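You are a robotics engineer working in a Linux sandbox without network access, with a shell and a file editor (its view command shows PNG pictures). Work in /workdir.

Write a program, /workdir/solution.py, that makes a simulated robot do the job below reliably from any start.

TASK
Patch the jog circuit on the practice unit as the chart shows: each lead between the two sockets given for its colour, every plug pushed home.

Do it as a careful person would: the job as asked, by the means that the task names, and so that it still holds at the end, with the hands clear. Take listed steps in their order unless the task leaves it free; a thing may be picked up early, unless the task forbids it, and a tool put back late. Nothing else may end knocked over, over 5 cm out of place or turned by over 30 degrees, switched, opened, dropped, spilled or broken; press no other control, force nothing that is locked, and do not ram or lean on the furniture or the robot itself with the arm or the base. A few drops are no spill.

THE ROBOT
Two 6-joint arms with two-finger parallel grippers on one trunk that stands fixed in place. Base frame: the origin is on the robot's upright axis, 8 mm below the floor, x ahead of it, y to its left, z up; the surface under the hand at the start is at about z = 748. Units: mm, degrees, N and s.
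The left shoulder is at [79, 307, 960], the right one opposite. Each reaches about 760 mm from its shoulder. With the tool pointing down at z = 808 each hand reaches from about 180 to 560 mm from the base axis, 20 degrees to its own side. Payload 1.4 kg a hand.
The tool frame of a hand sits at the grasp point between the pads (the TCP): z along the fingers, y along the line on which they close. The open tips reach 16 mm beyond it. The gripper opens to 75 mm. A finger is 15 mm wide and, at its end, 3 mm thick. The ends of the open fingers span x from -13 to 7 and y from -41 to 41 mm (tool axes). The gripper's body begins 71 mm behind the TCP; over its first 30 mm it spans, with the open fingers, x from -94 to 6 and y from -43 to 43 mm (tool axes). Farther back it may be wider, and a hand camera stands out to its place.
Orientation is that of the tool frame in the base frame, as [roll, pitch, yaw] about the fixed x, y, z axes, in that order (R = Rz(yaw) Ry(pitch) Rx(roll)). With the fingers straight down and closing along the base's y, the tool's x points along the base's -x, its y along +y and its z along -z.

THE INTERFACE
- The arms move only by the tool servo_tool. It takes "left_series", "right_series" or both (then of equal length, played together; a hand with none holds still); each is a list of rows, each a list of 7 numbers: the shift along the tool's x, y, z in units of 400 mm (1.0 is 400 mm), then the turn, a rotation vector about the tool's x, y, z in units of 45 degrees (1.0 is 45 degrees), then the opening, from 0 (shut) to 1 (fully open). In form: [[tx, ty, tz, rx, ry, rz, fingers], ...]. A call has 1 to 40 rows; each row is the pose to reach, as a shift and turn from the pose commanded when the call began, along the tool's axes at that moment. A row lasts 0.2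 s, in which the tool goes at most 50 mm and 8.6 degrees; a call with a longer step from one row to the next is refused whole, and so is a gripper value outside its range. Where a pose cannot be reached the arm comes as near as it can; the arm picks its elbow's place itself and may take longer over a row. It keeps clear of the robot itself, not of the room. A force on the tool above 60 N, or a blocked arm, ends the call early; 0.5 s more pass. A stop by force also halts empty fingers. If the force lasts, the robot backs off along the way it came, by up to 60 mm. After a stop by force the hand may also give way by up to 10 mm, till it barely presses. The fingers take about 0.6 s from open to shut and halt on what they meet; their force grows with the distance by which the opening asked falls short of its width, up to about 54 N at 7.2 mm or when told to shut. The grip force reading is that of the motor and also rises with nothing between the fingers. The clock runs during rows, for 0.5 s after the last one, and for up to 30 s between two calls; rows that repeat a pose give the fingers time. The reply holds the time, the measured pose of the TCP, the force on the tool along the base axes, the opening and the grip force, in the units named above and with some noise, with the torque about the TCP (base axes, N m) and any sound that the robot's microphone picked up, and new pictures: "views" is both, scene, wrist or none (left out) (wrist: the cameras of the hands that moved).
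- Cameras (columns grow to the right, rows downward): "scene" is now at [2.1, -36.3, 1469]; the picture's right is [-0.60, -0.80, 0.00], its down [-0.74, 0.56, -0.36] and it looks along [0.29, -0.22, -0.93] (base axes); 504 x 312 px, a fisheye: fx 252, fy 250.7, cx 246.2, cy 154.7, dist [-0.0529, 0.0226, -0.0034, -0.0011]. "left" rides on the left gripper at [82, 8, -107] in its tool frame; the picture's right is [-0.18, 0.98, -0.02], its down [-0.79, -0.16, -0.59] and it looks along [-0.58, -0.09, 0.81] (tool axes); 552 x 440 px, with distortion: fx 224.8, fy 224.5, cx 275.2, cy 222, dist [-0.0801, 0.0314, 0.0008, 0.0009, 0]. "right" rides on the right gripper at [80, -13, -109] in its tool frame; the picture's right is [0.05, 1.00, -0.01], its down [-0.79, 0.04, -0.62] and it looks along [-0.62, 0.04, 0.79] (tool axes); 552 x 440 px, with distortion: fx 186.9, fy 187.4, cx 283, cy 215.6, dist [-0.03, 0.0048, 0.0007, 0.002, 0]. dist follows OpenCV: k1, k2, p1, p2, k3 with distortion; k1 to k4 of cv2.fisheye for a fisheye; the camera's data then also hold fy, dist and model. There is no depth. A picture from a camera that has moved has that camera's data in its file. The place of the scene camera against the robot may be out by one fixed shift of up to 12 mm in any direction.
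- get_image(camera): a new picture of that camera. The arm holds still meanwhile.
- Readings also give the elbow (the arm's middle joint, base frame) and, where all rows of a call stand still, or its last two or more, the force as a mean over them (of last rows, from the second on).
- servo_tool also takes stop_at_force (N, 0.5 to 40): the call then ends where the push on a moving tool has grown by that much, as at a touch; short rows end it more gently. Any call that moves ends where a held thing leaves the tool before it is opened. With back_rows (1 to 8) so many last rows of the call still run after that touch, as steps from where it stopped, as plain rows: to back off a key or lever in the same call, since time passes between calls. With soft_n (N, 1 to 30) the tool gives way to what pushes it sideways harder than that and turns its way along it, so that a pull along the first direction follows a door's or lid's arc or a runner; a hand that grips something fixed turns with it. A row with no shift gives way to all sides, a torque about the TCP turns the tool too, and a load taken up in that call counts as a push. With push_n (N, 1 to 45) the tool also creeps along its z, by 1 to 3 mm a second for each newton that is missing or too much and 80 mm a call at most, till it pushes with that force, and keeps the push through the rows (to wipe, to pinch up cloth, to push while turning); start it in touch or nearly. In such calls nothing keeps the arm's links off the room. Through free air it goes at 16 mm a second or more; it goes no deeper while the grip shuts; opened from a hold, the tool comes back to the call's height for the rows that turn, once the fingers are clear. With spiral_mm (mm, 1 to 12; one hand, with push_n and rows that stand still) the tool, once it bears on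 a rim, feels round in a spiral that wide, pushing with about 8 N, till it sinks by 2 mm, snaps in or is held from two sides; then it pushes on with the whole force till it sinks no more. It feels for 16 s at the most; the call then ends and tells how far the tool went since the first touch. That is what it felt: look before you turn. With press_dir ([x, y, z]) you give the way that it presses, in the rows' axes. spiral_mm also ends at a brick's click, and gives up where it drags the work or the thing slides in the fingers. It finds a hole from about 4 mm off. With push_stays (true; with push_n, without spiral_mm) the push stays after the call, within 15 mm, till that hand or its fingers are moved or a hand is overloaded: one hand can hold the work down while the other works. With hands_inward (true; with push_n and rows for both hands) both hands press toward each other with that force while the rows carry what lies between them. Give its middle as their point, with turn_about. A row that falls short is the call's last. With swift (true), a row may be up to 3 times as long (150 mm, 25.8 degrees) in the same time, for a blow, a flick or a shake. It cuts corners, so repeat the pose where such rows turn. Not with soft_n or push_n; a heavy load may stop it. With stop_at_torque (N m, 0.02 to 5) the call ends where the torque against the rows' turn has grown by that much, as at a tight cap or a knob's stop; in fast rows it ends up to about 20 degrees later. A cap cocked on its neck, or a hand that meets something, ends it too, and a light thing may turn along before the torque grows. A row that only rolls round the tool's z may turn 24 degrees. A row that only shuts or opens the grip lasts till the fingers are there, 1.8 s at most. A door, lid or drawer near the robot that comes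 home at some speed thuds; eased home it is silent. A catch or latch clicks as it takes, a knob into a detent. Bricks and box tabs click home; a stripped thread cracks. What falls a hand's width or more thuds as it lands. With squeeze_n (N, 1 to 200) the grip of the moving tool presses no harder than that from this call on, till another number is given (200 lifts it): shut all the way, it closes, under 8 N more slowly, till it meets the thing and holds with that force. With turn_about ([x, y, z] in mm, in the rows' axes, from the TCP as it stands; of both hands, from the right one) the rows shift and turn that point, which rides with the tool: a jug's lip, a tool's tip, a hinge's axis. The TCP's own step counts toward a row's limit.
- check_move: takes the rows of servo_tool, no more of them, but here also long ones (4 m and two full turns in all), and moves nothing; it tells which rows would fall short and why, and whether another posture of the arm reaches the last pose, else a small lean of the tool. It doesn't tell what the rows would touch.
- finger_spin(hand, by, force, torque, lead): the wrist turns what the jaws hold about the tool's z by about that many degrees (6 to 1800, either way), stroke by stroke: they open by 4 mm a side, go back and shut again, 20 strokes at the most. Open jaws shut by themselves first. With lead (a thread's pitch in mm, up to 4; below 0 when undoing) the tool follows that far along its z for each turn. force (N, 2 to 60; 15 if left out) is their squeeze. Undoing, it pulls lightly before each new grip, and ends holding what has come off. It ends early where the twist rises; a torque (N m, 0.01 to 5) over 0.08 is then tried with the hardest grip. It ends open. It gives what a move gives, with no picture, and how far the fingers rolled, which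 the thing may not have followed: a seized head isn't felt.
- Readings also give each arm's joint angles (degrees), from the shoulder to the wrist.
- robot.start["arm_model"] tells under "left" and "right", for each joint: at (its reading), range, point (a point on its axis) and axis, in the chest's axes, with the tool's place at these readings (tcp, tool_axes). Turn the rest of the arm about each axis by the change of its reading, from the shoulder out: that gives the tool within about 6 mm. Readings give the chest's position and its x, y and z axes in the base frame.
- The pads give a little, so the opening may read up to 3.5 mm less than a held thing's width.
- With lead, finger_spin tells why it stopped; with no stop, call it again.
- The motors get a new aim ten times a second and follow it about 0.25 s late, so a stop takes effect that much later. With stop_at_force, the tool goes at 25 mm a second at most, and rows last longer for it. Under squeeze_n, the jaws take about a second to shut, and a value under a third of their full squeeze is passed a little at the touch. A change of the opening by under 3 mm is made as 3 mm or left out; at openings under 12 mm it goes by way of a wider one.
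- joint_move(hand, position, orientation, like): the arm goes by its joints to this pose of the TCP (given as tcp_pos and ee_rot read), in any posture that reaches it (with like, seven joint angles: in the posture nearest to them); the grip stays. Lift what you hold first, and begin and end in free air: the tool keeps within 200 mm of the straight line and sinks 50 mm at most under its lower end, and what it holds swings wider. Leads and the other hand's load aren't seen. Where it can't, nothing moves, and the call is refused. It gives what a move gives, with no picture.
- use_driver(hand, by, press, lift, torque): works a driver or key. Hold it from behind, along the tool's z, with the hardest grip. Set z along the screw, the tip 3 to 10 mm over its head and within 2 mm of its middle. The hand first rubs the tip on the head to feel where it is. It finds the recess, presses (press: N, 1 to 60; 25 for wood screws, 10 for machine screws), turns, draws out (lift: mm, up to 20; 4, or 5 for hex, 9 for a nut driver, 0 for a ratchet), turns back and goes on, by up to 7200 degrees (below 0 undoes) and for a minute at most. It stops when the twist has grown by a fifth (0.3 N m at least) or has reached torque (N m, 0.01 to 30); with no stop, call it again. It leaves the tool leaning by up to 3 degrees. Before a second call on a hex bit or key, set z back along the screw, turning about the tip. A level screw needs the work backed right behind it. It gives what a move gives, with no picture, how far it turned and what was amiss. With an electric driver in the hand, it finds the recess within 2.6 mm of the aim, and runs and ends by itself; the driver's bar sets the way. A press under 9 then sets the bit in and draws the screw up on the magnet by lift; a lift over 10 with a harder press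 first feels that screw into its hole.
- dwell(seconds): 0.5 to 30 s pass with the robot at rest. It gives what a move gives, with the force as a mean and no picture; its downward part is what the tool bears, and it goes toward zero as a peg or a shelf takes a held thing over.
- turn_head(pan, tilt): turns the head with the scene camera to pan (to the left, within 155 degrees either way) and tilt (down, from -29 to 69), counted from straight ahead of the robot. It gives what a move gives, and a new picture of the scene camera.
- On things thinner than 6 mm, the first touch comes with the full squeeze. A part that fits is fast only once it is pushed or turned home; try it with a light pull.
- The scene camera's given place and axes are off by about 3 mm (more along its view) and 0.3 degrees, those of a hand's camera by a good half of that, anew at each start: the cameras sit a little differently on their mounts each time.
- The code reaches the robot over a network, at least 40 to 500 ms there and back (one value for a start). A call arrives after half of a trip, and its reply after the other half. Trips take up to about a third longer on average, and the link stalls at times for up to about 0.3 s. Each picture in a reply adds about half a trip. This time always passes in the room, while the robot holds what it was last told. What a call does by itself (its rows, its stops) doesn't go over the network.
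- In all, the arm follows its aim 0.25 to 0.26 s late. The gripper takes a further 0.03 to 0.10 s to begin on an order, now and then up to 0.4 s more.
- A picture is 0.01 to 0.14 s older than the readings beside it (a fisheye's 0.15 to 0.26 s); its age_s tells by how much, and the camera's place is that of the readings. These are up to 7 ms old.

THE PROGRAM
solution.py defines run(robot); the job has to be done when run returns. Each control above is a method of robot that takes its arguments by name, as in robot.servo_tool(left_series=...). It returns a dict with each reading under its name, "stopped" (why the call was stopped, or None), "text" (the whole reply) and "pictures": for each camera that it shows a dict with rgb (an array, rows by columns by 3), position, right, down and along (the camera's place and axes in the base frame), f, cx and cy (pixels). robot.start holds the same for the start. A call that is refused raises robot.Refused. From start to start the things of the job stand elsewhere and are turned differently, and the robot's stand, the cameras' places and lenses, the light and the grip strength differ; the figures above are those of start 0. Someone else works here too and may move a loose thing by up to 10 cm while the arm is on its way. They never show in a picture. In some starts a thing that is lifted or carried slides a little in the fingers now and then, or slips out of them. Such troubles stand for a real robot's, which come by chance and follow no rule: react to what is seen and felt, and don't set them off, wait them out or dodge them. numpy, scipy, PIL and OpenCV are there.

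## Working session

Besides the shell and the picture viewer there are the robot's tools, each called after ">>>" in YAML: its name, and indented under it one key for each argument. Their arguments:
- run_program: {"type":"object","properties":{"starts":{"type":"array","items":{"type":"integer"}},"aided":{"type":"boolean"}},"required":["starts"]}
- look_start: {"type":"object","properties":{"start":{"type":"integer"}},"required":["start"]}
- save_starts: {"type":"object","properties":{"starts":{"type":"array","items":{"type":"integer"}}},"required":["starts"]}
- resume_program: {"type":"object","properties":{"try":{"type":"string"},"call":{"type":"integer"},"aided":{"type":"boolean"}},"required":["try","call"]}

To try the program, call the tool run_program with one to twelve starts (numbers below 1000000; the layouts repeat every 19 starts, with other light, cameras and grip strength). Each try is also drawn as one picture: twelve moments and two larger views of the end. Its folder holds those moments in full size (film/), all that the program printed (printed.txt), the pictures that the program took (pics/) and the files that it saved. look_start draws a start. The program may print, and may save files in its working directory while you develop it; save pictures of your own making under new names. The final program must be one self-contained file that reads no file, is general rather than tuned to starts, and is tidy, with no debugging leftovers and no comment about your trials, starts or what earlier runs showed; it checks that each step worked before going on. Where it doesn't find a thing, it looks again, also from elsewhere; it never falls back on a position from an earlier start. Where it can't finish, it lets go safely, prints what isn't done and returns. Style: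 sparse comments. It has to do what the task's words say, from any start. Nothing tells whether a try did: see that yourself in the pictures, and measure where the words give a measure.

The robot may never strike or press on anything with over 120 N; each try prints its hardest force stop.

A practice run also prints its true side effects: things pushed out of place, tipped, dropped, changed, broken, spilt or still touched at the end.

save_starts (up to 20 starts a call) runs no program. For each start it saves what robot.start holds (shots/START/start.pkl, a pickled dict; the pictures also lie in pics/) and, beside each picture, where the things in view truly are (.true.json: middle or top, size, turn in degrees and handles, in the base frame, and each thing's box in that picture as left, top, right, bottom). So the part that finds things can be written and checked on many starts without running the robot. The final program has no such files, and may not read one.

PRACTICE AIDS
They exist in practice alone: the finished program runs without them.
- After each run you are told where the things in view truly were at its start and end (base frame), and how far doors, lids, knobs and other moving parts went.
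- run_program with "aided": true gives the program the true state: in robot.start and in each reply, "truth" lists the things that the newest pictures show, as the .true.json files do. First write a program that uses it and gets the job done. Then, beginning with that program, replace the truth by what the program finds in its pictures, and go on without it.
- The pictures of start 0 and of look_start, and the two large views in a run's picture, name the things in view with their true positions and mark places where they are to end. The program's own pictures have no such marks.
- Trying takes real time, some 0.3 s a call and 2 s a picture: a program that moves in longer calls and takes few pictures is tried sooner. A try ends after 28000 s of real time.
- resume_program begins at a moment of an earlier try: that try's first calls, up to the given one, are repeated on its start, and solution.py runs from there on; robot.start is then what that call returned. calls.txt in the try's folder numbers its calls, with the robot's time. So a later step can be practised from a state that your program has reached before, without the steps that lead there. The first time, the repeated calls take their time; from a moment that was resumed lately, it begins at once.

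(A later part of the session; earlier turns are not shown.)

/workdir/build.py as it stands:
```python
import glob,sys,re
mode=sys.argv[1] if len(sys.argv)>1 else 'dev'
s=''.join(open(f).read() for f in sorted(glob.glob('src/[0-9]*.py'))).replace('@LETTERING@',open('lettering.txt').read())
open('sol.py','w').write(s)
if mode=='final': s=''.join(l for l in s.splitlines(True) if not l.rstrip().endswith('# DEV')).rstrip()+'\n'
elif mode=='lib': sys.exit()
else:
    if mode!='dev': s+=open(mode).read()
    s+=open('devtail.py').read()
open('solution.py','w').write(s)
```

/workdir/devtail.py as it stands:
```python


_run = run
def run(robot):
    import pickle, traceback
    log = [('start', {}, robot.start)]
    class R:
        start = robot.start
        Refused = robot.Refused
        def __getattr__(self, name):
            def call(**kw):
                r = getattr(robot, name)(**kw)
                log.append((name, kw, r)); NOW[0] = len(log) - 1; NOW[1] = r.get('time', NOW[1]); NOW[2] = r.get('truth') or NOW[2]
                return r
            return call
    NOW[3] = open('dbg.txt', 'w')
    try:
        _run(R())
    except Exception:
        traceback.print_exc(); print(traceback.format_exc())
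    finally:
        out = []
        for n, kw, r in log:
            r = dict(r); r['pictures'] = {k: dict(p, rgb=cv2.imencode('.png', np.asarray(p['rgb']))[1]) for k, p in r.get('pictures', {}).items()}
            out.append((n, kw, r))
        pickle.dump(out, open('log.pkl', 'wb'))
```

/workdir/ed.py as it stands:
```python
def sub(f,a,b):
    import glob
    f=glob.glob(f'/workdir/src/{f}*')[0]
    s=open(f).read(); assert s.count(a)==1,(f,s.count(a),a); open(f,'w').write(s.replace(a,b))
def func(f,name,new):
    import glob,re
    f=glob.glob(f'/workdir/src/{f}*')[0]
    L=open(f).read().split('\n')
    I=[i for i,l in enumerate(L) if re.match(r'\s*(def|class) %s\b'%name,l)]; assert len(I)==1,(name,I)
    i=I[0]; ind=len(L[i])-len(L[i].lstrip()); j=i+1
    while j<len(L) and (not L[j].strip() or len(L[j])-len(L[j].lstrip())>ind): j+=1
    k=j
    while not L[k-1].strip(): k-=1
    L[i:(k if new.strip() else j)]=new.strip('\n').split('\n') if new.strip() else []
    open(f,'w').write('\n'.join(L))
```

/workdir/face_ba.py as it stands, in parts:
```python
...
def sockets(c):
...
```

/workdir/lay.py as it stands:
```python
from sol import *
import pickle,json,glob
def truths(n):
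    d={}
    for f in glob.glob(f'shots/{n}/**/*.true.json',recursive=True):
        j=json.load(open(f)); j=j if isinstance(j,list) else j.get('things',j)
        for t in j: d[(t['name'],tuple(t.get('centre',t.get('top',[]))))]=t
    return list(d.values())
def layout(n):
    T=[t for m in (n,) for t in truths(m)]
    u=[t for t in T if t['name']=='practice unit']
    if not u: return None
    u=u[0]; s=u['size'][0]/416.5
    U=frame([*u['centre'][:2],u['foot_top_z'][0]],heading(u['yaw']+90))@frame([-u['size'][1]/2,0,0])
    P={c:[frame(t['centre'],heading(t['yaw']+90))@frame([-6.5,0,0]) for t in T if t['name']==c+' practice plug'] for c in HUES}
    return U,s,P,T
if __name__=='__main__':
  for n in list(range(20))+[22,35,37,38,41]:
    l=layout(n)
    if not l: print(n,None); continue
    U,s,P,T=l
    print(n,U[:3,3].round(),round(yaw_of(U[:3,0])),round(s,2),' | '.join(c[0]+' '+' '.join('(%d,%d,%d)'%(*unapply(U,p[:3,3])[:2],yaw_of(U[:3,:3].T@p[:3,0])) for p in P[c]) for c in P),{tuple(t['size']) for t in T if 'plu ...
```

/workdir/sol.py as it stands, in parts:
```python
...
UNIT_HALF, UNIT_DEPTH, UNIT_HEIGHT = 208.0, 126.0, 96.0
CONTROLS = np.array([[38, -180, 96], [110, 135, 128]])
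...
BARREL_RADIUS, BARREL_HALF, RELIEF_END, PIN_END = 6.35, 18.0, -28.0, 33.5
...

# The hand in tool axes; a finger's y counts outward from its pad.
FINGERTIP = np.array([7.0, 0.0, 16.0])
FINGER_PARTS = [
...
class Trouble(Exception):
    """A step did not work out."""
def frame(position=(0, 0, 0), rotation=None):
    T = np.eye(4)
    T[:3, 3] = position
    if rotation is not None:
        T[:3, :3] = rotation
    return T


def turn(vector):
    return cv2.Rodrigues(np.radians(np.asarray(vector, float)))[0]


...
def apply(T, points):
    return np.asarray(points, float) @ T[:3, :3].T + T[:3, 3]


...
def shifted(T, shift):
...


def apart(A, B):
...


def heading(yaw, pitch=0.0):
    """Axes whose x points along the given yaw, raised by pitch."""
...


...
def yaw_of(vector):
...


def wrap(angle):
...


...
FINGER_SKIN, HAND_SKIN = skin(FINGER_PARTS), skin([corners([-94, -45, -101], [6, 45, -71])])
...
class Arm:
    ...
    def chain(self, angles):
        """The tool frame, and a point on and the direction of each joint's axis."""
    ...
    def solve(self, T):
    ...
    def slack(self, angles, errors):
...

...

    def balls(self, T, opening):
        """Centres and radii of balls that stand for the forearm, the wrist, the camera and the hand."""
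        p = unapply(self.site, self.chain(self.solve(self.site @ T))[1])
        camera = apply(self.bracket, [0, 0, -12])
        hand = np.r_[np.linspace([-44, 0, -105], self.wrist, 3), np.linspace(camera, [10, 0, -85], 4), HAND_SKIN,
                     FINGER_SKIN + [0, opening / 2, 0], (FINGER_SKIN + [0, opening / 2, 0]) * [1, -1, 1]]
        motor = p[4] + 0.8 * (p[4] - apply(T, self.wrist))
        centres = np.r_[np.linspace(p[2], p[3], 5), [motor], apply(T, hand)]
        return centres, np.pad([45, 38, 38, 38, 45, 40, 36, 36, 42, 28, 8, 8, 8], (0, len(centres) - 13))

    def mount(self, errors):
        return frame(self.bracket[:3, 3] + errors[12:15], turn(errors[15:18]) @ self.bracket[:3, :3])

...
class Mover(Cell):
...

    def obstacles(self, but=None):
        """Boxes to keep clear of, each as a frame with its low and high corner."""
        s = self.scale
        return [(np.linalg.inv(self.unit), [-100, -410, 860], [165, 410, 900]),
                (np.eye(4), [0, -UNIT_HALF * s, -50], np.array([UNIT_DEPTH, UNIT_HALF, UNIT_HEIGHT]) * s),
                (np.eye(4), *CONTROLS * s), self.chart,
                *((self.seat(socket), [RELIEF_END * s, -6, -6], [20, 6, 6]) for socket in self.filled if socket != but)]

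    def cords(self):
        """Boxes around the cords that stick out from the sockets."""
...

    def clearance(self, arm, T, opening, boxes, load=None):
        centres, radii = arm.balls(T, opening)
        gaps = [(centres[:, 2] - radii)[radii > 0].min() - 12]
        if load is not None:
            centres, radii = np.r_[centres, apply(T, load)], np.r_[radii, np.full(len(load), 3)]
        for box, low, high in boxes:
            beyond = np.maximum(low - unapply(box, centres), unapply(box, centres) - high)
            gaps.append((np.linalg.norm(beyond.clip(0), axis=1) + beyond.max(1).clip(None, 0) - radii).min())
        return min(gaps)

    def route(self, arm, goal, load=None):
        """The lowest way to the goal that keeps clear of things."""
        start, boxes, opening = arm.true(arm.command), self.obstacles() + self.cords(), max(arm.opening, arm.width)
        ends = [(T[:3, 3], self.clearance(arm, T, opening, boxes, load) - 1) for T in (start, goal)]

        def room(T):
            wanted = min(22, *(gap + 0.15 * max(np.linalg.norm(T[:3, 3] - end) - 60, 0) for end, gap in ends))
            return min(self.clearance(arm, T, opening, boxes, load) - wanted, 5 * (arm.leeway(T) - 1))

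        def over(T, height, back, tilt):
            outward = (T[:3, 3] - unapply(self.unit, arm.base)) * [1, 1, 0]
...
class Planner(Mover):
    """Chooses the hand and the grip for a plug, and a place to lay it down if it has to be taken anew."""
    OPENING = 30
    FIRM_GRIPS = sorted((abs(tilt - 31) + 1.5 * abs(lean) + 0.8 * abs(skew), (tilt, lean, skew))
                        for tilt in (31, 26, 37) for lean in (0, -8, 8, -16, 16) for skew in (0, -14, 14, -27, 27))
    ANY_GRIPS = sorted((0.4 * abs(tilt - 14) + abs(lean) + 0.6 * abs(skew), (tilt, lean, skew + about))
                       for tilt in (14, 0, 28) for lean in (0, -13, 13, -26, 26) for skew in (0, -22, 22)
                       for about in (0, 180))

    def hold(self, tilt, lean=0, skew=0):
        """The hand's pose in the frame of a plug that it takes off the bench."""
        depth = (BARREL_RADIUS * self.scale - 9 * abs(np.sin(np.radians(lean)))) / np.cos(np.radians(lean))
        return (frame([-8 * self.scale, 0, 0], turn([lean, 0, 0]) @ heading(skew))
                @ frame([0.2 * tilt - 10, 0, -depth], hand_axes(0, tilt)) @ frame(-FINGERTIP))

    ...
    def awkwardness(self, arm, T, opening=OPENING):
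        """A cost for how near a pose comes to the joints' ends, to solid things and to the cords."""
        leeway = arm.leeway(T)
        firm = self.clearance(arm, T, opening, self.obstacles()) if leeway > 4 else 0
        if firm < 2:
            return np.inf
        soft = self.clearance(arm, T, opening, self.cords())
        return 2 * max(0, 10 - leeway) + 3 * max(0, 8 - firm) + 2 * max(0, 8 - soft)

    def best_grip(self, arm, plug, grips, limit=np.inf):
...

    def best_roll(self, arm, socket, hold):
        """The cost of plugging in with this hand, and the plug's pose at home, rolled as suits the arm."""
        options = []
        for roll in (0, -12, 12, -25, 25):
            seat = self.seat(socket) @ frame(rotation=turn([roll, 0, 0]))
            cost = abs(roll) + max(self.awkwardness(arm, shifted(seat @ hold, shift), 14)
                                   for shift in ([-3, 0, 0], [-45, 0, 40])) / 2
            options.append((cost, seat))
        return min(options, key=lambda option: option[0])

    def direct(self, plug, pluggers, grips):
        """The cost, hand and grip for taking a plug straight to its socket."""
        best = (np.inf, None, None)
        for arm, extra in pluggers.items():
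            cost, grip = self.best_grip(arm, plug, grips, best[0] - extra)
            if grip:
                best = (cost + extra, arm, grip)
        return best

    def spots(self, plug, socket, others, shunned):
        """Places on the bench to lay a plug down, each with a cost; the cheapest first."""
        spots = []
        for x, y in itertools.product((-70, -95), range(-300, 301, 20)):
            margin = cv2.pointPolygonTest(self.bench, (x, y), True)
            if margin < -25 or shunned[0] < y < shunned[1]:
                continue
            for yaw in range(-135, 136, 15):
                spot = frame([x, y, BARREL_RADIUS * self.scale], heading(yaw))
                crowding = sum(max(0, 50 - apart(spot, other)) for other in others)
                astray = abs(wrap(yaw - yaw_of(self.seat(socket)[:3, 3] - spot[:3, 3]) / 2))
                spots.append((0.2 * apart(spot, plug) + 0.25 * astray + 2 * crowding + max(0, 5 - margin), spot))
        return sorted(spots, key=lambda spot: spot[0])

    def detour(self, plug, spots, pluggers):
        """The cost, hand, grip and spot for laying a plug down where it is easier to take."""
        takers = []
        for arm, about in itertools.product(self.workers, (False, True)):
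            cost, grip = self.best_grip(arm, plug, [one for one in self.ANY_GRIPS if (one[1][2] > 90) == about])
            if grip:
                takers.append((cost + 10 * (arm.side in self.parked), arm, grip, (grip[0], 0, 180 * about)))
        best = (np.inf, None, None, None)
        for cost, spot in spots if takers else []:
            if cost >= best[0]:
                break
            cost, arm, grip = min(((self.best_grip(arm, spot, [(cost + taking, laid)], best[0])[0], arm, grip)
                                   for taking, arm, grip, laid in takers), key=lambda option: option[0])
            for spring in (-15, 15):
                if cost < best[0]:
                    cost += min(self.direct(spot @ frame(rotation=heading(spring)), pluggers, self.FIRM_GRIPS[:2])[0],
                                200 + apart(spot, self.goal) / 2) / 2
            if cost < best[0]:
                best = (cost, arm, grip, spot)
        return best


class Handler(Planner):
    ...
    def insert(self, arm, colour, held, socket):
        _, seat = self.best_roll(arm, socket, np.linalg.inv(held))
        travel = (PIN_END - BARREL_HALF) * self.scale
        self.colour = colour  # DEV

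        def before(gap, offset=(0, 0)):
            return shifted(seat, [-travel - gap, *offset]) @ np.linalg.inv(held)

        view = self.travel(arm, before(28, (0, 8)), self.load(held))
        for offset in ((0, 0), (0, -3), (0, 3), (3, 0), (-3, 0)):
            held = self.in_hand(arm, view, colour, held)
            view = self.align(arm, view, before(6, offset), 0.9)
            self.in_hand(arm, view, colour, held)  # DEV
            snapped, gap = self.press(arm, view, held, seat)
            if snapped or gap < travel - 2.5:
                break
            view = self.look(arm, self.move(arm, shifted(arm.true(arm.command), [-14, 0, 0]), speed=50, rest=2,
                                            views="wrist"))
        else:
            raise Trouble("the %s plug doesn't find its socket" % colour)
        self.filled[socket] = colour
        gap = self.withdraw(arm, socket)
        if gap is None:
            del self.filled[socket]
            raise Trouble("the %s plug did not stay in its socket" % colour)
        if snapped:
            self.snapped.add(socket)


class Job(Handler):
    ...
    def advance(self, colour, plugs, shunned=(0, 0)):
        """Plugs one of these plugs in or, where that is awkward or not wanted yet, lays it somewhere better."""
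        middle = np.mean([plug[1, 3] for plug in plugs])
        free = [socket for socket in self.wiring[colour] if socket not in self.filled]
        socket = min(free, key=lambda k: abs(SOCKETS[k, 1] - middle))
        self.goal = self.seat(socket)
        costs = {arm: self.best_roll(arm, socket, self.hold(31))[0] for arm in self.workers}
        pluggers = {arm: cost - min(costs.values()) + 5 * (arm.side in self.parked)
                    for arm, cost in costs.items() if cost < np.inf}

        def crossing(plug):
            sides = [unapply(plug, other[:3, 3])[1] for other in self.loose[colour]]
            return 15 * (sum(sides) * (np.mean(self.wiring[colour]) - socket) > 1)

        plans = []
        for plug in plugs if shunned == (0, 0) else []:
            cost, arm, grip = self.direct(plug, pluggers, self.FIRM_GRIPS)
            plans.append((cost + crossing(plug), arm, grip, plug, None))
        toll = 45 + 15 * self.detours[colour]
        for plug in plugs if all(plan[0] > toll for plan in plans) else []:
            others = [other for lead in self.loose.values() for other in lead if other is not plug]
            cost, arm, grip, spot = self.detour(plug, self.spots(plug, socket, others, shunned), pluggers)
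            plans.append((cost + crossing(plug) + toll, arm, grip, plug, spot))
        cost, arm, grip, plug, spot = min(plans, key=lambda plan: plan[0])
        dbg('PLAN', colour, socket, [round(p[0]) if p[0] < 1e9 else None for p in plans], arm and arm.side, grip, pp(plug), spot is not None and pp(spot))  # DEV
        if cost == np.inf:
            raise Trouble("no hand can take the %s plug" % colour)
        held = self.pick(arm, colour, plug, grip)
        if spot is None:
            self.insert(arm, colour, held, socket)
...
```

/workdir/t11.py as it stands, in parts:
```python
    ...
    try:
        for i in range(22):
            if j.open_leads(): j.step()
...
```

View /workdir/v/m.png

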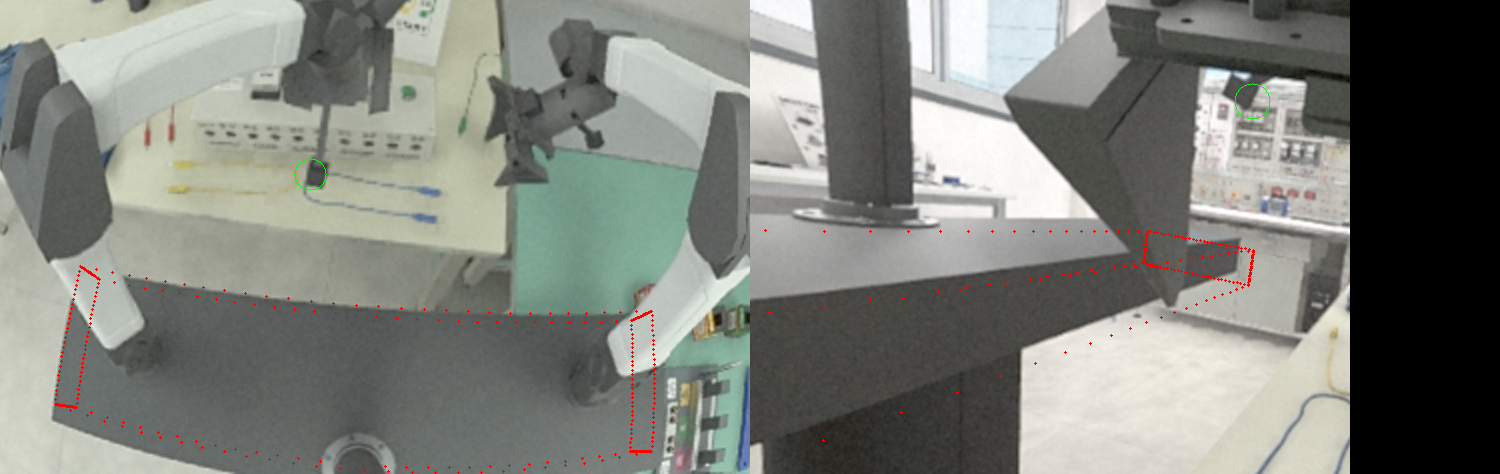

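```bash
cd /workdir && python3 - <<'E'
from ed import *
func('30','leeway','''
    def joints(self, T):
        angles = self.solve(self.site @ T)
        return angles - self.slack(angles, self.errors)

    def leeway(self, T):
        """How many degrees the tightest joint has left at this pose."""
        angles = self.joints(T)
        return min((angles - self.range[:, 0]).min(), (self.range[:, 1] - angles).min(), angles[2] - 25)
''')
func('30','balls','''
    def balls(self, T, opening):
        """Balls that stand for forearm, wrist, camera and hand, and where the readings then put the base."""
        tool, p, _ = self.chain(self.joints(T))
        base = T @ np.linalg.inv(tool)
        p, camera = apply(base, p), apply(self.bracket, [0, 0, -3])
        hand = np.r_[np.linspace([-44, 0, -105], self.wrist, 3), np.linspace(camera, [10, 0, -105], 4), HAND_SKIN,
                     FINGER_SKIN + [0, opening / 2, 0], (FINGER_SKIN + [0, opening / 2, 0]) * [1, -1, 1]]
        motor = p[4] + 0.8 * (p[4] - apply(T, self.wrist))
        centres = np.r_[np.linspace(p[2], p[3], 5), [motor], apply(T, hand)]
        return centres, np.pad([45, 38, 38, 38, 45, 40, 36, 36, 42, 14, 6, 6, 6], (0, len(centres) - 13)), base
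''')
sub('10','''FINGERTIP = ''','''FINGERTIP = ''')
sub('10','''# The hand in tool axes''','''# The slab that bears the arms, in the base frame.
SLAB = np.array([[-100, -435, 778], [173, 435, 850]])
# The hand in tool axes''')
func('45','obstacles','''
    def obstacles(self):
        """Boxes to keep clear of, each as a frame with its low and high corner."""
        s = self.scale
        return [(np.eye(4), [0, -UNIT_HALF * s, -50], np.array([UNIT_DEPTH, UNIT_HALF, UNIT_HEIGHT]) * s),
                (np.eye(4), *CONTROLS * s), self.chart,
                *((self.seat(socket), [RELIEF_END * s, -6, -6], [20, 6, 6]) for socket in self.filled)]
''')
func('45','cords','''
    def nuisances(self):
        """Boxes whose places are less sure: the slab, and the cords that stick out from the sockets."""
        droop = frame([RELIEF_END * self.scale, 0, 0], heading(0, 14))
        return [(np.linalg.inv(self.unit), *SLAB),
                *((self.seat(socket) @ droop, [-90, -2, -2], [0, 2, 2]) for socket in self.filled)]
''')
sub('45','self.cords()','self.nuisances()')
sub('50','self.cords()','self.nuisances()')
sub('45','centres, radii = arm.balls','centres, radii, base = arm.balls')
sub('45','.min() - 12]','.min() - 24]')
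sub('45','for box, low, high in boxes:','for box, low, high in [(base, *SLAB), *boxes]:')
sub('50','''    FIRM_GRIPS = sorted((abs(tilt - 31) + 1.5 * abs(lean) + 0.8 * abs(skew), (tilt, lean, skew))
                        for tilt in (31, 26, 37) for lean in (0, -8, 8, -16, 16) for skew in (0, -14, 14, -27, 27))
''','''    # Grips as (tilt, lean, skew), each with a cost; only a firm one can plug in.
    TILTS = {31: 0, 26: 6, 37: 6, 23: 14}
    FIRM_GRIPS = [(cost + 1.5 * abs(lean) + 0.8 * abs(skew), (tilt, lean, skew)) for tilt, cost in TILTS.items()
                  for lean in (0, -8, 8, -16, 16) for skew in (0, -14, 14, -27, 27)]
''')
sub('50','''if leeway > 4 else 0
        if firm < 2:''','''if leeway > 4 else -1
        if firm < 0:''')
func('50','best_roll','''
    def best_roll(self, arm, socket, hold):
        """The cost of plugging in with this hand, and the plug's pose at home, rolled as suits the arm."""
        options = []
        for roll in (0, -12, 12, -24, 24, -36, 36):
            seat = self.seat(socket) @ frame(rotation=turn([roll, 0, 0]))
            cost = abs(roll) + sum(self.awkwardness(arm, shifted(seat @ hold, shift), 14)
                                   for shift in ([-1, 0, 0], [-20, 0, 0], [-35, 0, 20]))
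            options.append((cost / 2, seat))
        return min(options, key=lambda option: option[0])

    def pluggers(self, socket):
        """For each hand, the grips with which it can fill this socket; the cheapest first."""
        costs = {(arm, tilt): self.best_roll(arm, socket, self.hold(tilt))[0] + 5 * (arm.side in self.parked)
                 for arm in self.workers for tilt in self.TILTS}
        least = min(costs.values())
        if least == np.inf:
            raise Trouble("no hand reaches socket %d from the left" % (socket + 1))
        return {arm: sorted((cost + costs[arm, grip[0]] - least, grip) for cost, grip in self.FIRM_GRIPS)
                for arm in self.workers}
''')
func('50','direct','''
    def direct(self, plug, pluggers):
        """The cost, hand and grip for taking a plug straight to its socket."""
        best = (np.inf, None, None)
        for arm, grips in pluggers.items():
            cost, grip = self.best_grip(arm, plug, grips, best[0])
            if grip:
                best = (cost, arm, grip)
        return best
''')
sub('50','''        best = (np.inf, None, None, None)
''','''        best = (np.inf, None, None, None)
        plain = {arm: [one for one in grips if one[1][1:] == (0, 0)][:2] for arm, grips in pluggers.items()}
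''')
sub('50','pluggers, self.FIRM_GRIPS[:2])[0]','plain)[0]')
sub('50','''                astray = abs(wrap(yaw - yaw_of(self.seat(socket)[:3, 3] - spot[:3, 3]) / 2))
                spots.append((0.2 * apart(spot, plug) + 0.25 * astray + 2 * crowding + max(0, 5 - margin), spot))
''','''                astray = 0.15 * abs(yaw) + 40 * (plug[0, 0] < -0.5 and yaw * plug[1, 3] > 0)
                spots.append((0.2 * apart(spot, plug) + astray + 2 * crowding + max(0, 5 - margin), spot))
''')
sub('50','def spots(self, plug, socket, others','def spots(self, plug, others')
sub('60','self.spots(plug, socket, others','self.spots(plug, others')
sub('60','''        costs = {arm: self.best_roll(arm, socket, self.hold(31))[0] for arm in self.workers}
        pluggers = {arm: cost - min(costs.values()) + 5 * (arm.side in self.parked)
                    for arm, cost in costs.items() if cost < np.inf}
''','''        pluggers = self.pluggers(socket)
''')
sub('60','pluggers, self.FIRM_GRIPS)','pluggers)')
sub('55','before(28, (0, 8))','before(20, (0, 20))')
E
python3 build.py; sed -i 's/range(22)/range(16)/' t11.py; python3 t11.py
```

```text
0 5 yR>7; yR>8; bR>3; bR(31,8,0)>1; rL(14,0,180)>-70,240,-105; rL>0; rL(28,13,180)>-70,240,-105; rL>6; gR(14,0,180)>-70,-200,75; gR>9; gR(14,0,180)>-70,-220,75; gR>2; 
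3 5 yL>7; yL(31,-16,0)>8; bL>3; bL>1; rL(14,0,180)>-70,240,-60; rL>0; rL(14,0,180)>-70,240,-60; rL>6; gR(28,0,180)>-95,-200,120; gR>9; gR(14,0,180)>-70,-220,105; gR>2; 
6 6 yL>7; yL(31,-16,0)>8; bL>3; bL(31,0,14)>1; rL(14,0,180)>-70,280,-60; rL>0; rL(28,13,180)>-70,240,-60; rL>6; gR(14,-13,180)>-70,-260,105; gR>9; gR(14,0,180)>-70,-260,105; gR(37,0,0)>2; 
7 6 yR>7; yR>8; bL>3; bL(37,0,0)>1; rL(14,0,180)>-70,220,-75; rL>0; rL(14,0,180)>-70,220,-75; rL>6; gR(28,0,180)>-70,-220,105; gR>9; gR(28,-26,180)>-70,-220,105; gR(37,0,0)>2; 
11 5 bL>3; bL(31,8,0)>1; yL>7; yL>8; rL(14,0,180)>-70,260,-60; rL>0; rL(14,0,180)>-70,260,-60; rL>6; gR(14,0,180)>-70,-180,105; gR>9; gR(14,0,180)>-70,-200,105; gR>2; 
12 8 bL>3; bL(31,16,0)>1; yL>7; yL>8; rL(14,0,180)>-70,240,-60; rL>0; rL(28,0,180)>-95,220,-60; rL>6; gR(14,0,180)>-95,-180,120; gR>9; gR(14,0,180)>-95,-140,-60; gL>2; 
13 6 yL(14,0,0)>-95,220,0; bL>3; bL>1; yR>7; yR>8; rL(28,0,180)>-70,260,-105; rL>0; rL(14,0,180)>-70,260,-105; rL>6; gR(14,-13,180)>-70,-220,75; gR>9; gR(14,0,180)>-70,-220,75; gR>2; 
14 5 bR>3; bR>1; yR>7; yR(26,-8,-14)>8; rL(14,0,180)>-70,260,-105; rL>0; rL(14,0,180)>-70,260,-105; rL>6; gR(14,0,180)>-70,-200,75; gR>9; gR(14,0,180)>-70,-200,75; gR>2; 
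15 6 bR(31,0,14)>3; bR>1; yR>7; yR(31,-8,0)>8; rL(28,13,180)>-70,240,-120; rL>0; rL(14,0,180)>-70,240,-120; rL>6; gR(28,0,180)>-95,-240,60; gR>9; gR(14,0,180)>-95,-280,45; gR>2; 
17 5 bL>3; bL>1; yL>7; yL(26,0,0)>8; rL(14,0,180)>-70,260,-90; rL>0; rL(14,0,180)>-70,260,-90; rL>6; gR(28,0,180)>-70,-220,90; gR>9; gR(14,0,180)>-70,-220,90; gR>2; 
18 5 bR(31,-8,0)>3; bR(0,-26,158)>-95,-100,-45; bR>1; yR>7; yR(23,0,0)>8; rR(26,-8,0)>0; rR(31,-16,-14)>6; gR(28,0,180)>-70,-200,75; gR(23,0,0)>9; gR(23,-16,27)>2; 
35 6 bL(14,0,0)>-95,-20,0; bL(14,0,0)>-95,-200,0; yL(31,0,-27)>7; yL(31,16,-27)>8; bL>3; bL(26,0,0)>1; rL(0,0,180)>-95,0,0; rL(23,0,0)>0; rL(14,13,180)>-95,-200,0; rL>6; gL(26,8,0)>9; gL(14,0,0)>-70,-240,0; gL>2; 
```

>>> run_program:
  starts: [3,0,11]
  aided: true

```text
start 3: the program ran to its end; ended at 214 s after 78 calls; force stops 0; side effects: jog yellow a was dropped, not set down; picture: runs/011_start3/film.png
truly, at the start (base frame, mm): red practice lead middle [589.0, 452.0, 735.0]; red practice plug middle [470.0, 396.0, 739.0], turned 106.0 degrees; red practice plug middle [456.0, 444.0, 739.0], turned 106.0 degrees; yellow practice lead middle [397.0, 232.0, 735.0]; yellow practice plug middle [361.0, 360.0, 739.0], turned 5.0 degrees; yellow practice plug middle [411.0, 364.0, 739.0], turned 5.0 degrees; green practice lead middle [650.0, -199.0, 735.0]; green practice plug middle [530.0, -142.0, 739.0], turned -104.0 degrees; green practice plug middle [517.0, -191.0, 739.0], turned -104.0 degrees; blue practice lead middle [384.0, 41.0, 735.0]; blue practice plug middle [345.0, -86.0, 739.0], turned -6.0 degrees; blue practice plug middle [395.0, -91.0, 739.0], turned -6.0 degrees; red coil middle [206.0, -489.0, 758.0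], turned -177.0 degrees; practice unit middle [515.0, 123.0, 794.0], turned -90.0 degrees; practice stop button middle [530.0, 44.0, 836.0], slid to -0.0 (shut 0.0, open 3.0); practice start button middle [530.0, -34.0, 836.0], slid to -0.0 (shut 0.0, open 3.0)
truly, at the end (base frame, mm): red practice lead middle [589.0, 452.0, 735.0]; red practice plug middle [470.0, 396.0, 739.0], turned 106.0 degrees; red practice plug middle [456.0, 444.0, 739.0], turned 106.0 degrees; yellow practice lead middle [556.0, 68.0, 798.0]; yellow practice plug middle [458.0, 230.0, 739.0], turned -158.0 degrees; green practice lead middle [650.0, -199.0, 735.0]; green practice plug middle [530.0, -142.0, 739.0], turned -104.0 degrees; green practice plug middle [517.0, -191.0, 739.0], turned -104.0 degrees; blue practice lead middle [384.0, 41.0, 735.0]; blue practice plug middle [345.0, -86.0, 739.0], turned -6.0 degrees; blue practice plug middle [395.0, -91.0, 739.0], turned -6.0 degrees; red coil middle [206.0, -489.0, 758.0], turned -177.0 degrees; folded blue work t-shirt middle [554.0, 650.0, 761.0], turned -91.0 degrees; folded blue work t-shirt middle [561.0, 641.0, 741.0], turned -94.0 degrees
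truly, parts that move: practice stop button slides from 0 (shut) to 3 (open) mm: -0 at the start, -0 to -0 on the way, -0 at the end; practice start button slides from 0 (shut) to 3 (open) mm: -0 at the start, -0 to -0 on the way, -0 at the end
[7] [] 5

start 0: the program ran to its end; ended at 330 s after 128 calls; force stops 1, the hardest at 60 N; side effects: none; picture: runs/011_start0/film.png
truly, at the start (base frame, mm): red practice lead middle [665.0, 104.0, 750.0]; red practice plug middle [533.0, 101.0, 754.0], turned 80.0 degrees; red practice plug middle [541.0, 150.0, 754.0], turned 80.0 degrees; yellow practice lead middle [369.0, -19.0, 750.0]; yellow practice plug middle [364.0, 114.0, 754.0], turned -9.0 degrees; yellow practice plug middle [413.0, 106.0, 754.0], turned -9.0 degrees; green practice lead middle [639.0, -490.0, 750.0]; green practice plug middle [537.0, -404.0, 754.0], turned -119.0 degrees; green practice plug middle [513.0, -447.0, 754.0], turned -119.0 degrees; blue practice lead middle [370.0, -211.0, 750.0]; blue practice plug middle [362.0, -344.0, 754.0], turned 8.0 degrees; blue practice plug middle [412.0, -337.0, 754.0], turned 8.0 degrees; practice stop button middle [533.0, -222.0, 852.0], slid to -0.0 (shut 0.0, open 3.0); practice start button middle [531.0, -301.0, 852.0], slid to -0.0 (shut 0.0, open 3.0); practice unit middle [520.0, -143.0, 810.0], turned -92.0 degrees; folded blue work t-shirt middle [560.0, 385.0, 776.0], turned -91.0 degrees
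truly, at the end (base frame, mm): red practice lead middle [665.0, 104.0, 750.0]; red practice plug middle [533.0, 101.0, 754.0], turned 80.0 degrees; red practice plug middle [541.0, 150.0, 754.0], turned 80.0 degrees; yellow practice lead middle [589.0, -269.0, 814.0]; yellow practice plug middle [484.0, -253.0, 802.0], turned -82.0 degrees; yellow practice plug middle [727.0, -157.0, 754.0], turned -22.0 degrees; green practice lead middle [639.0, -490.0, 750.0]; green practice plug middle [537.0, -404.0, 754.0], turned -119.0 degrees; green practice plug middle [513.0, -447.0, 754.0], turned -119.0 degrees; blue practice lead middle [373.0, -214.0, 750.0]; blue practice plug middle [363.0, -345.0, 754.0], turned 8.0 degrees; blue practice plug middle [414.0, -342.0, 754.0], turned 2.0 degrees; red coil middle [152.0, -747.0, 774.0], turned 126.0 degrees; practice start button middle [580.0, -299.0, 852.0], slid to -0.0 (shut 0.0, open 3.0); folded blue work t-shirt middle [560.0, 385.0, 776.0], turned -91.0 degrees; practice stop button middle [568.0, -221.0, 852.0], slid to -0.0 (shut 0.0, open 3.0)
truly, parts that move: practice stop button slides from 0 (shut) to 3 (open) mm: -0 at the start, -0 to -0 on the way, -0 at the end; practice start button slides from 0 (shut) to 3 (open) mm: -0 at the start, -0 to -0 on the way, -0 at the end
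[7] [7] 5

start 11: the program ran to its end; ended at 0 s after 1 calls; force stops 0; side effects: none; picture: runs/011_start11/film.png
truly, at the start (base frame, mm): red practice lead middle [599.0, 376.0, 737.0]; red practice plug middle [476.0, 330.0, 741.0], turned 100.0 degrees; red practice plug middle [468.0, 380.0, 741.0], turned 100.0 degrees; yellow practice lead middle [388.0, 191.0, 738.0]; yellow practice plug middle [361.0, 321.0, 741.0], turned 0.0 degrees; yellow practice plug middle [412.0, 319.0, 741.0], turned 1.0 degrees; green practice lead middle [604.0, -254.0, 737.0]; green practice plug middle [484.0, -202.0, 741.0], turned -102.0 degrees; green practice plug middle [473.0, -251.0, 741.0], turned -102.0 degrees; blue practice lead middle [382.0, 63.0, 738.0]; blue practice plug middle [363.0, -69.0, 741.0], turned 5.0 degrees; blue practice plug middle [414.0, -62.0, 741.0], turned 1.0 degrees; practice start button middle [527.0, -85.0, 833.0], slid to -0.0 (shut 0.0, open 3.0); practice stop button middle [534.0, -11.0, 833.0], slid to -0.0 (shut 0.0, open 3.0); practice unit middle [527.0, 65.0, 793.0], turned -96.0 degrees
truly, at the end (base frame, mm): red practice lead middle [599.0, 376.0, 737.0]; red practice plug middle [476.0, 330.0, 741.0], turned 100.0 degrees; red practice plug middle [468.0, 380.0, 741.0], turned 100.0 degrees; yellow practice lead middle [388.0, 191.0, 738.0]; yellow practice plug middle [361.0, 321.0, 741.0], turned 0.0 degrees; yellow practice plug middle [412.0, 319.0, 741.0], turned 1.0 degrees; green practice lead middle [604.0, -254.0, 737.0]; green practice plug middle [484.0, -202.0, 741.0], turned -102.0 degrees; green practice plug middle [473.0, -251.0, 741.0], turned -102.0 degrees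; blue practice lead middle [382.0, 63.0, 738.0]; blue practice plug middle [363.0, -69.0, 741.0], turned 5.0 degrees; blue practice plug middle [414.0, -62.0, 741.0], turned 1.0 degrees; practice start button middle [527.0, -85.0, 833.0], slid to -0.0 (shut 0.0, open 3.0); practice stop button middle [534.0, -11.0, 833.0], slid to -0.0 (shut 0.0, open 3.0); practice unit middle [527.0, 65.0, 793.0], turned -96.0 degrees
truly, parts that move: practice start button slides from 0 (shut) to 3 (open) mm: -0 at the start, -0 to -0 on the way, -0 at the end; practice stop button slides from 0 (shut) to 3 (open) mm: -0 at the start, -0 to -0 on the way, -0 at the end
Traceback (most recent call last):
  File "solution.py", line 1327, in run
    _run(R())
    ~~~~^^^^^
  File "solution.py", line 1309, in run
    Job(robot).run()
    ~~~~~~~~~~~~~~^^
  File "solution.py", line 1283, in run
    self.move(arm, *arm.between(arm.true(arm.read), self.home(arm)), speed=240)
    ~~~~~~~~~^^^^^^^^^^^^^^^^^^^^^^^^^^^^^^^^^^^^^^^^^^^^^^^^^^^^^^^^^^^^^^^^^^
  File "solution.py", line 791, in move
    reply = self.command(arm, [arm.reading_for(target) for target in targets], speed, rest, views)
  File "solution.py", line 784, in command
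    reply = self.play(arm, poses[:count], views if count == len(poses) else "none")
  File "solution.py", line 765, in play
    reply = self.call("servo_tool", **{arm.side + "_series": rows}, views=views)
  File "solution.py", line 757, in call
    reply = getattr(self.robot, name)(**arguments)
  File "solution.py", line 1321, in call
    r = getattr(robot, name)(**kw)
Refused: 1.0026666666666666 is not a number from 0 to 1
Traceback (most recent call last):
  File "solution.py", line 1327, in run
    _run(R())
    ~~~~^^^^^
  File "solution.py", line 1309, in run
    Job(robot).run()
    ~~~~~~~~~~~~~~^^
  File "solution.py", line 1283, in run
    self.move(arm, *arm.between(arm.true(arm.read), self.home(arm)), speed=240)
    ~~~~~~~~~^^^^^^^^^^^^^^^^^^^^^^^^^^^^^^^^^^^^^^^^^^^^^^^^^^^^^^^^^^^^^^^^^^
  File "solution.py", line 791, in move
    reply = self.command(arm, [arm.reading_for(target) for target in targets], speed, rest, views)
  File "solution.py", line 784, in command
    reply = self.play(arm, poses[:count], views if count == len(poses) else "none")
  File "solution.py", line 765, in play
    reply = self.call("servo_tool", **{arm.side + "_series": rows}, views=views)
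  File "solution.py", line 757, in call
    reply = getattr(self.robot, name)(**arguments)
  File "solution.py", line 1321, in call
    r = getattr(robot, name)(**kw)
Refused: 1.0026666666666666 is not a number from 0 to 1
```

```bash
cd /workdir && cut -c1-170 runs/011_start3/dbg.txt | head -60; wc -l solution.py
```

```text
[4 6s] search score 0.95
[4 6s] unit [448. 115. 742.   0.] 0.96
[5 10s] face left (30, 30) [11.9 -6.5  4.8 -1.3  0.1  0.1] 0.89 [446.  125.5 735.4  -0.3] 957.34
[6 12s] tip [ 5.9  0.8  0.3 40.2] 5.57
[6 12s] tip [ 4.6  0.5  0.3 38.9] 8.08
[6 12s] tips True [ 1.6 -3.2 -1.9]
[7 15s] face left (30, 30) [-0.6  1.8  0.5  0.1 -0.1 -0. ] 0.36 [447.3 121.3 733.8  -0.2] 971.2
[8 18s] face left (20, 20) [ 0.  -0.1  1.1 -0.1  0.1  0. ] 1.01 [447.  121.3 732.   -0.4] 975.85
[9 21s] face left (29, 29) [-0.8  0.2  0.2 -0.2 -0.3  0.3] 2.4 [446.5 121.1 733.   -0.4] 972.08
[11 30s] face right (30, 30) [-10.6  -1.9   7.9   1.2   2.6  -3.4] 5.12 [450.5 127.3 733.4   0.7] 971.6
[12 32s] tip [ 0.4 -4.6  0.4 38.4] 5.51
[12 32s] tip [ 0.4 -4.4  0.4 38.1] 4.65
[12 32s] tips True [-1.8  0.6 -2.1]
[13 34s] face right (30, 30) [-1.5  2.3  1.4  0.2 -0.1  0.1] 4.44 [450.1 127.5 734.    0.5] 970.43
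[14 37s] face right (27, 27) [-1.6  0.5  0.8  0.2 -0.   0.2] 2.19 [451.1 127.9 733.3   0.7] 975.63
[15 40s] face right (18, 18) [ 0.2 -0.2 -0.3 -0.1 -0.1 -0.2] 0.41 [451.4 128.5 733.4   0.8] 975.56
[16 43s] chart {'red': [0, 6], 'yellow': [7, 8], 'green': [2, 9], 'blue': [1, 3]} [327.6 -19.   91.6 -10.7   0. ]
[18 52s] face left (26, 26) [ 1.6 -0.3 -0.9  0.2  0.3  0.3] 4.31 [451.  129.6 732.1   0.9] 980.52
[19 60s] face left (24, 24) [-0.3  1.1 -2.7  0.  -0.4 -0.5] 3.91 [450.3 130.5 732.3   0.9] 980.68
[20 66s] face left (23, 23) [-0.3  0.4 -0.6  0.1 -0.5 -0.1] 3.82 [450.3 130.5 731.7   0.9] 981.02
[21 72s] face left (12, 12) [ 0.2 -0.9  0.   0.2  0.1  0.4] 3.3 [449.9 130.8 731.4   1. ] 980.6
[23 82s] face right (13, 13) [ 1.7  1.7 -1.4  0.5 -0.2 -0.4] 4.45 [450.6 132.7 731.2   1.3] 980.38
[25 91s] face left (22, 22) [-0.1  0.3 -0.9  0.   0.   0.1] 1.04 [450.7 132.6 731.4   1.3] 980.49
[26 96s] face left (24, 24) [-0.   0.5 -1.2  0.2 -0.3 -0.4] 4.53 [450.6 132.9 730.9   1.3] 980.68
[26 96s] survey red [  26.   275.     6.2 -164.2    0. ] 0.92 err [ 3  0 -1  0  0]
[26 96s] survey red [  12.3  322.9    6.2 -164.3    0. ] 0.92 err [ 3  0 -1  0  0]
[26 96s] survey yellow [-90.6 228.7   6.2  94.9   0. ] 0.95 err [ 1 -2 -1  0  0]
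[26 96s] survey yellow [-40.9 232.6   6.2  94.8   0. ] 0.94 err [ 1 -2 -1  0  0]
[26 96s] survey green [  74.1 -314.6    6.2  165.2    0.1] 0.79 err [ 4  1 -1 -1  0]
[26 96s] survey green [  86.6 -266.5    6.2  165.9    0.1] 0.77 err [ 4  0 -1  0  0]
[26 96s] survey blue [-105.9 -200.6    6.2  -96.     0. ] 0.93 err [ 1  2 -1  0  0]
[26 96s] survey blue [ -56.  -206.2    6.2  -95.6   -0. ] 0.93 err [ 1  2 -1  0  0]
[26 96s] survey blue [ -95.6 -364.4    6.2  -22.     0.1] 0.77 err [ -32 -153   -1   74    0]
[26 96s] survey blue [  19.1 -370.6    6.2  -27.7    0.2] 0.72 err [  83 -160   -1   68    0]
[27 103s] face left (25, 25) [-0.2 -0.1 -0.3  0.2  0.1  0.3] 1.59 [450.6 132.9 730.9   1.3] 980.62
[27 103s] survey yellow [-90.8 228.9   6.2  94.7   0. ] 0.95 err [ 1 -2 -1  0  0]
[27 103s] survey yellow [-41.1 232.9   6.2  94.7   0. ] 0.93 err [ 0 -2 -1  0  0]
[27 103s] PLAN yellow 7 [0, 39] left (31, 0, 0) [-90.8 228.9   6.2  94.7   0. ] False
[28 109s] face none [-89.6  89.6 131.7]
[28 109s] near [-91.  227.5   6.2  94.3  -0.3] err [ 0 -3 -1 -1  0] [np.float64(0.93), np.float64(0.93), np.float64(0.7), np.float64(0.62)]
[29 112s] face none [-90.4  88.4 104. ]
[29 112s] fit [-91.5 232.3   2.4  94.3  -1. ] err [ 0  2 -5 -1  0] 0.91 False
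[30 114s] fit [-91.7 231.2   3.8  94.2  -2. ] err [ 0  0 -3 -1  0] 0.87 False
[32 117s] shut 11.8 [-1.4 -2.5 10.7] [-2.2  0.4 -2.6 -0.  -0.1  0.3]
[33 118s] in hand [ 1.9  0.3 -0.3 -0.   0.2  0.3] 0.72 [-92.4 233.   35.2  94.3  -2.2] err [ 0  2 -3  0  0] False tip [-12.9  -0.2  -4.1]
[34 122s] face left (23, 23) [-0.3 -0.5 -0.8  0.  -0.  -0.2] 1.51 [450.4 133.  731.2   1.3] 980.48
[34 122s] in hand [ 1.7  0.7 -1.2  0.  -0.2  1.4] 0.72 [-50.4 -96.1  71.7   1.2   0.2] err [ 4  1 -3  1 -2] True tip [-14.6  -0.4  -2.9]
[35 124s] face left (19, 19) [ 0.2 -0.2 -0.2  0.1  0.1 -0.1] 0.58 [450.4 133.  731.4   1.3] 980.41
[36 125s] face left (19, 19) [ 0.2 -0.5 -0.3  0.   0.1 -0.1] 0.84 [450.4 133.1 731.5   1.3] 980.36
[36 125s] in hand [ 1.   0.6 -0.5  0.  -1.   1.5] 0.75 [-38.3 -97.9  52.8   0.1   1. ] err [ 5  1 -4  1 -2] True tip [-15.6  -0.2  -2.2]
[37 127s] press 6 9.18 [12.4 -1.7  3.6] True [-9.8  3.8  1.1] False err [ 4  1 -4  1 -3]
[38 129s] press 13 9.25 [12.6 -1.5  4.3] True [-21.5   3.7   6. ] False err [ 4  1 -4  2 -2]
[39 131s] press 20 9.24 [12.7 -1.3  4.4] True [-23.   -0.6   3.2] False err [ 4  1 -4  1 -1]
[40 133s] press 26 9.25 [12.7 -1.3  4.5] True [-27.1  -2.5   2.3] False err [ 4  1 -4  1 -1]
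[41 135s] REPLY ['stopped in row 4 (left hand): the arm was blocked; the commanded pose is now the measured one']
[41 135s] press 31 14.27 [8.3 7.  1.8] True [-28.8  -4.1   2.2] False err [ 1  2 -4  2  1]
[42 137s] face left (19, 19) [-1.6 -0.5 -1.2 -0.  -0.1 -0. ] 7.22 [450.2 133.2 731.5   1.3] 980.36
[42 137s] in hand [ 1.3  0.7 -0.8  0.  -1.1  1.7] 0.72 [-29.9 -93.3  57.6   0.8   0.8] err [ 5  1 -4  2 -2] True tip [-15.9  -0.2  -1.8]
[43 138s] face left (19, 19) [-1.3 -0.6 -1.2  0.  -0.1  0. ] 5.98 [450.1 133.4 731.6   1.3] 980.38
[44 140s] face left (19, 19) [-0.9 -0.6 -0.9  0.1 -0.1  0. ] 3.84 [450.  133.5 731.6   1.3] 980.41
1335 solution.py
```

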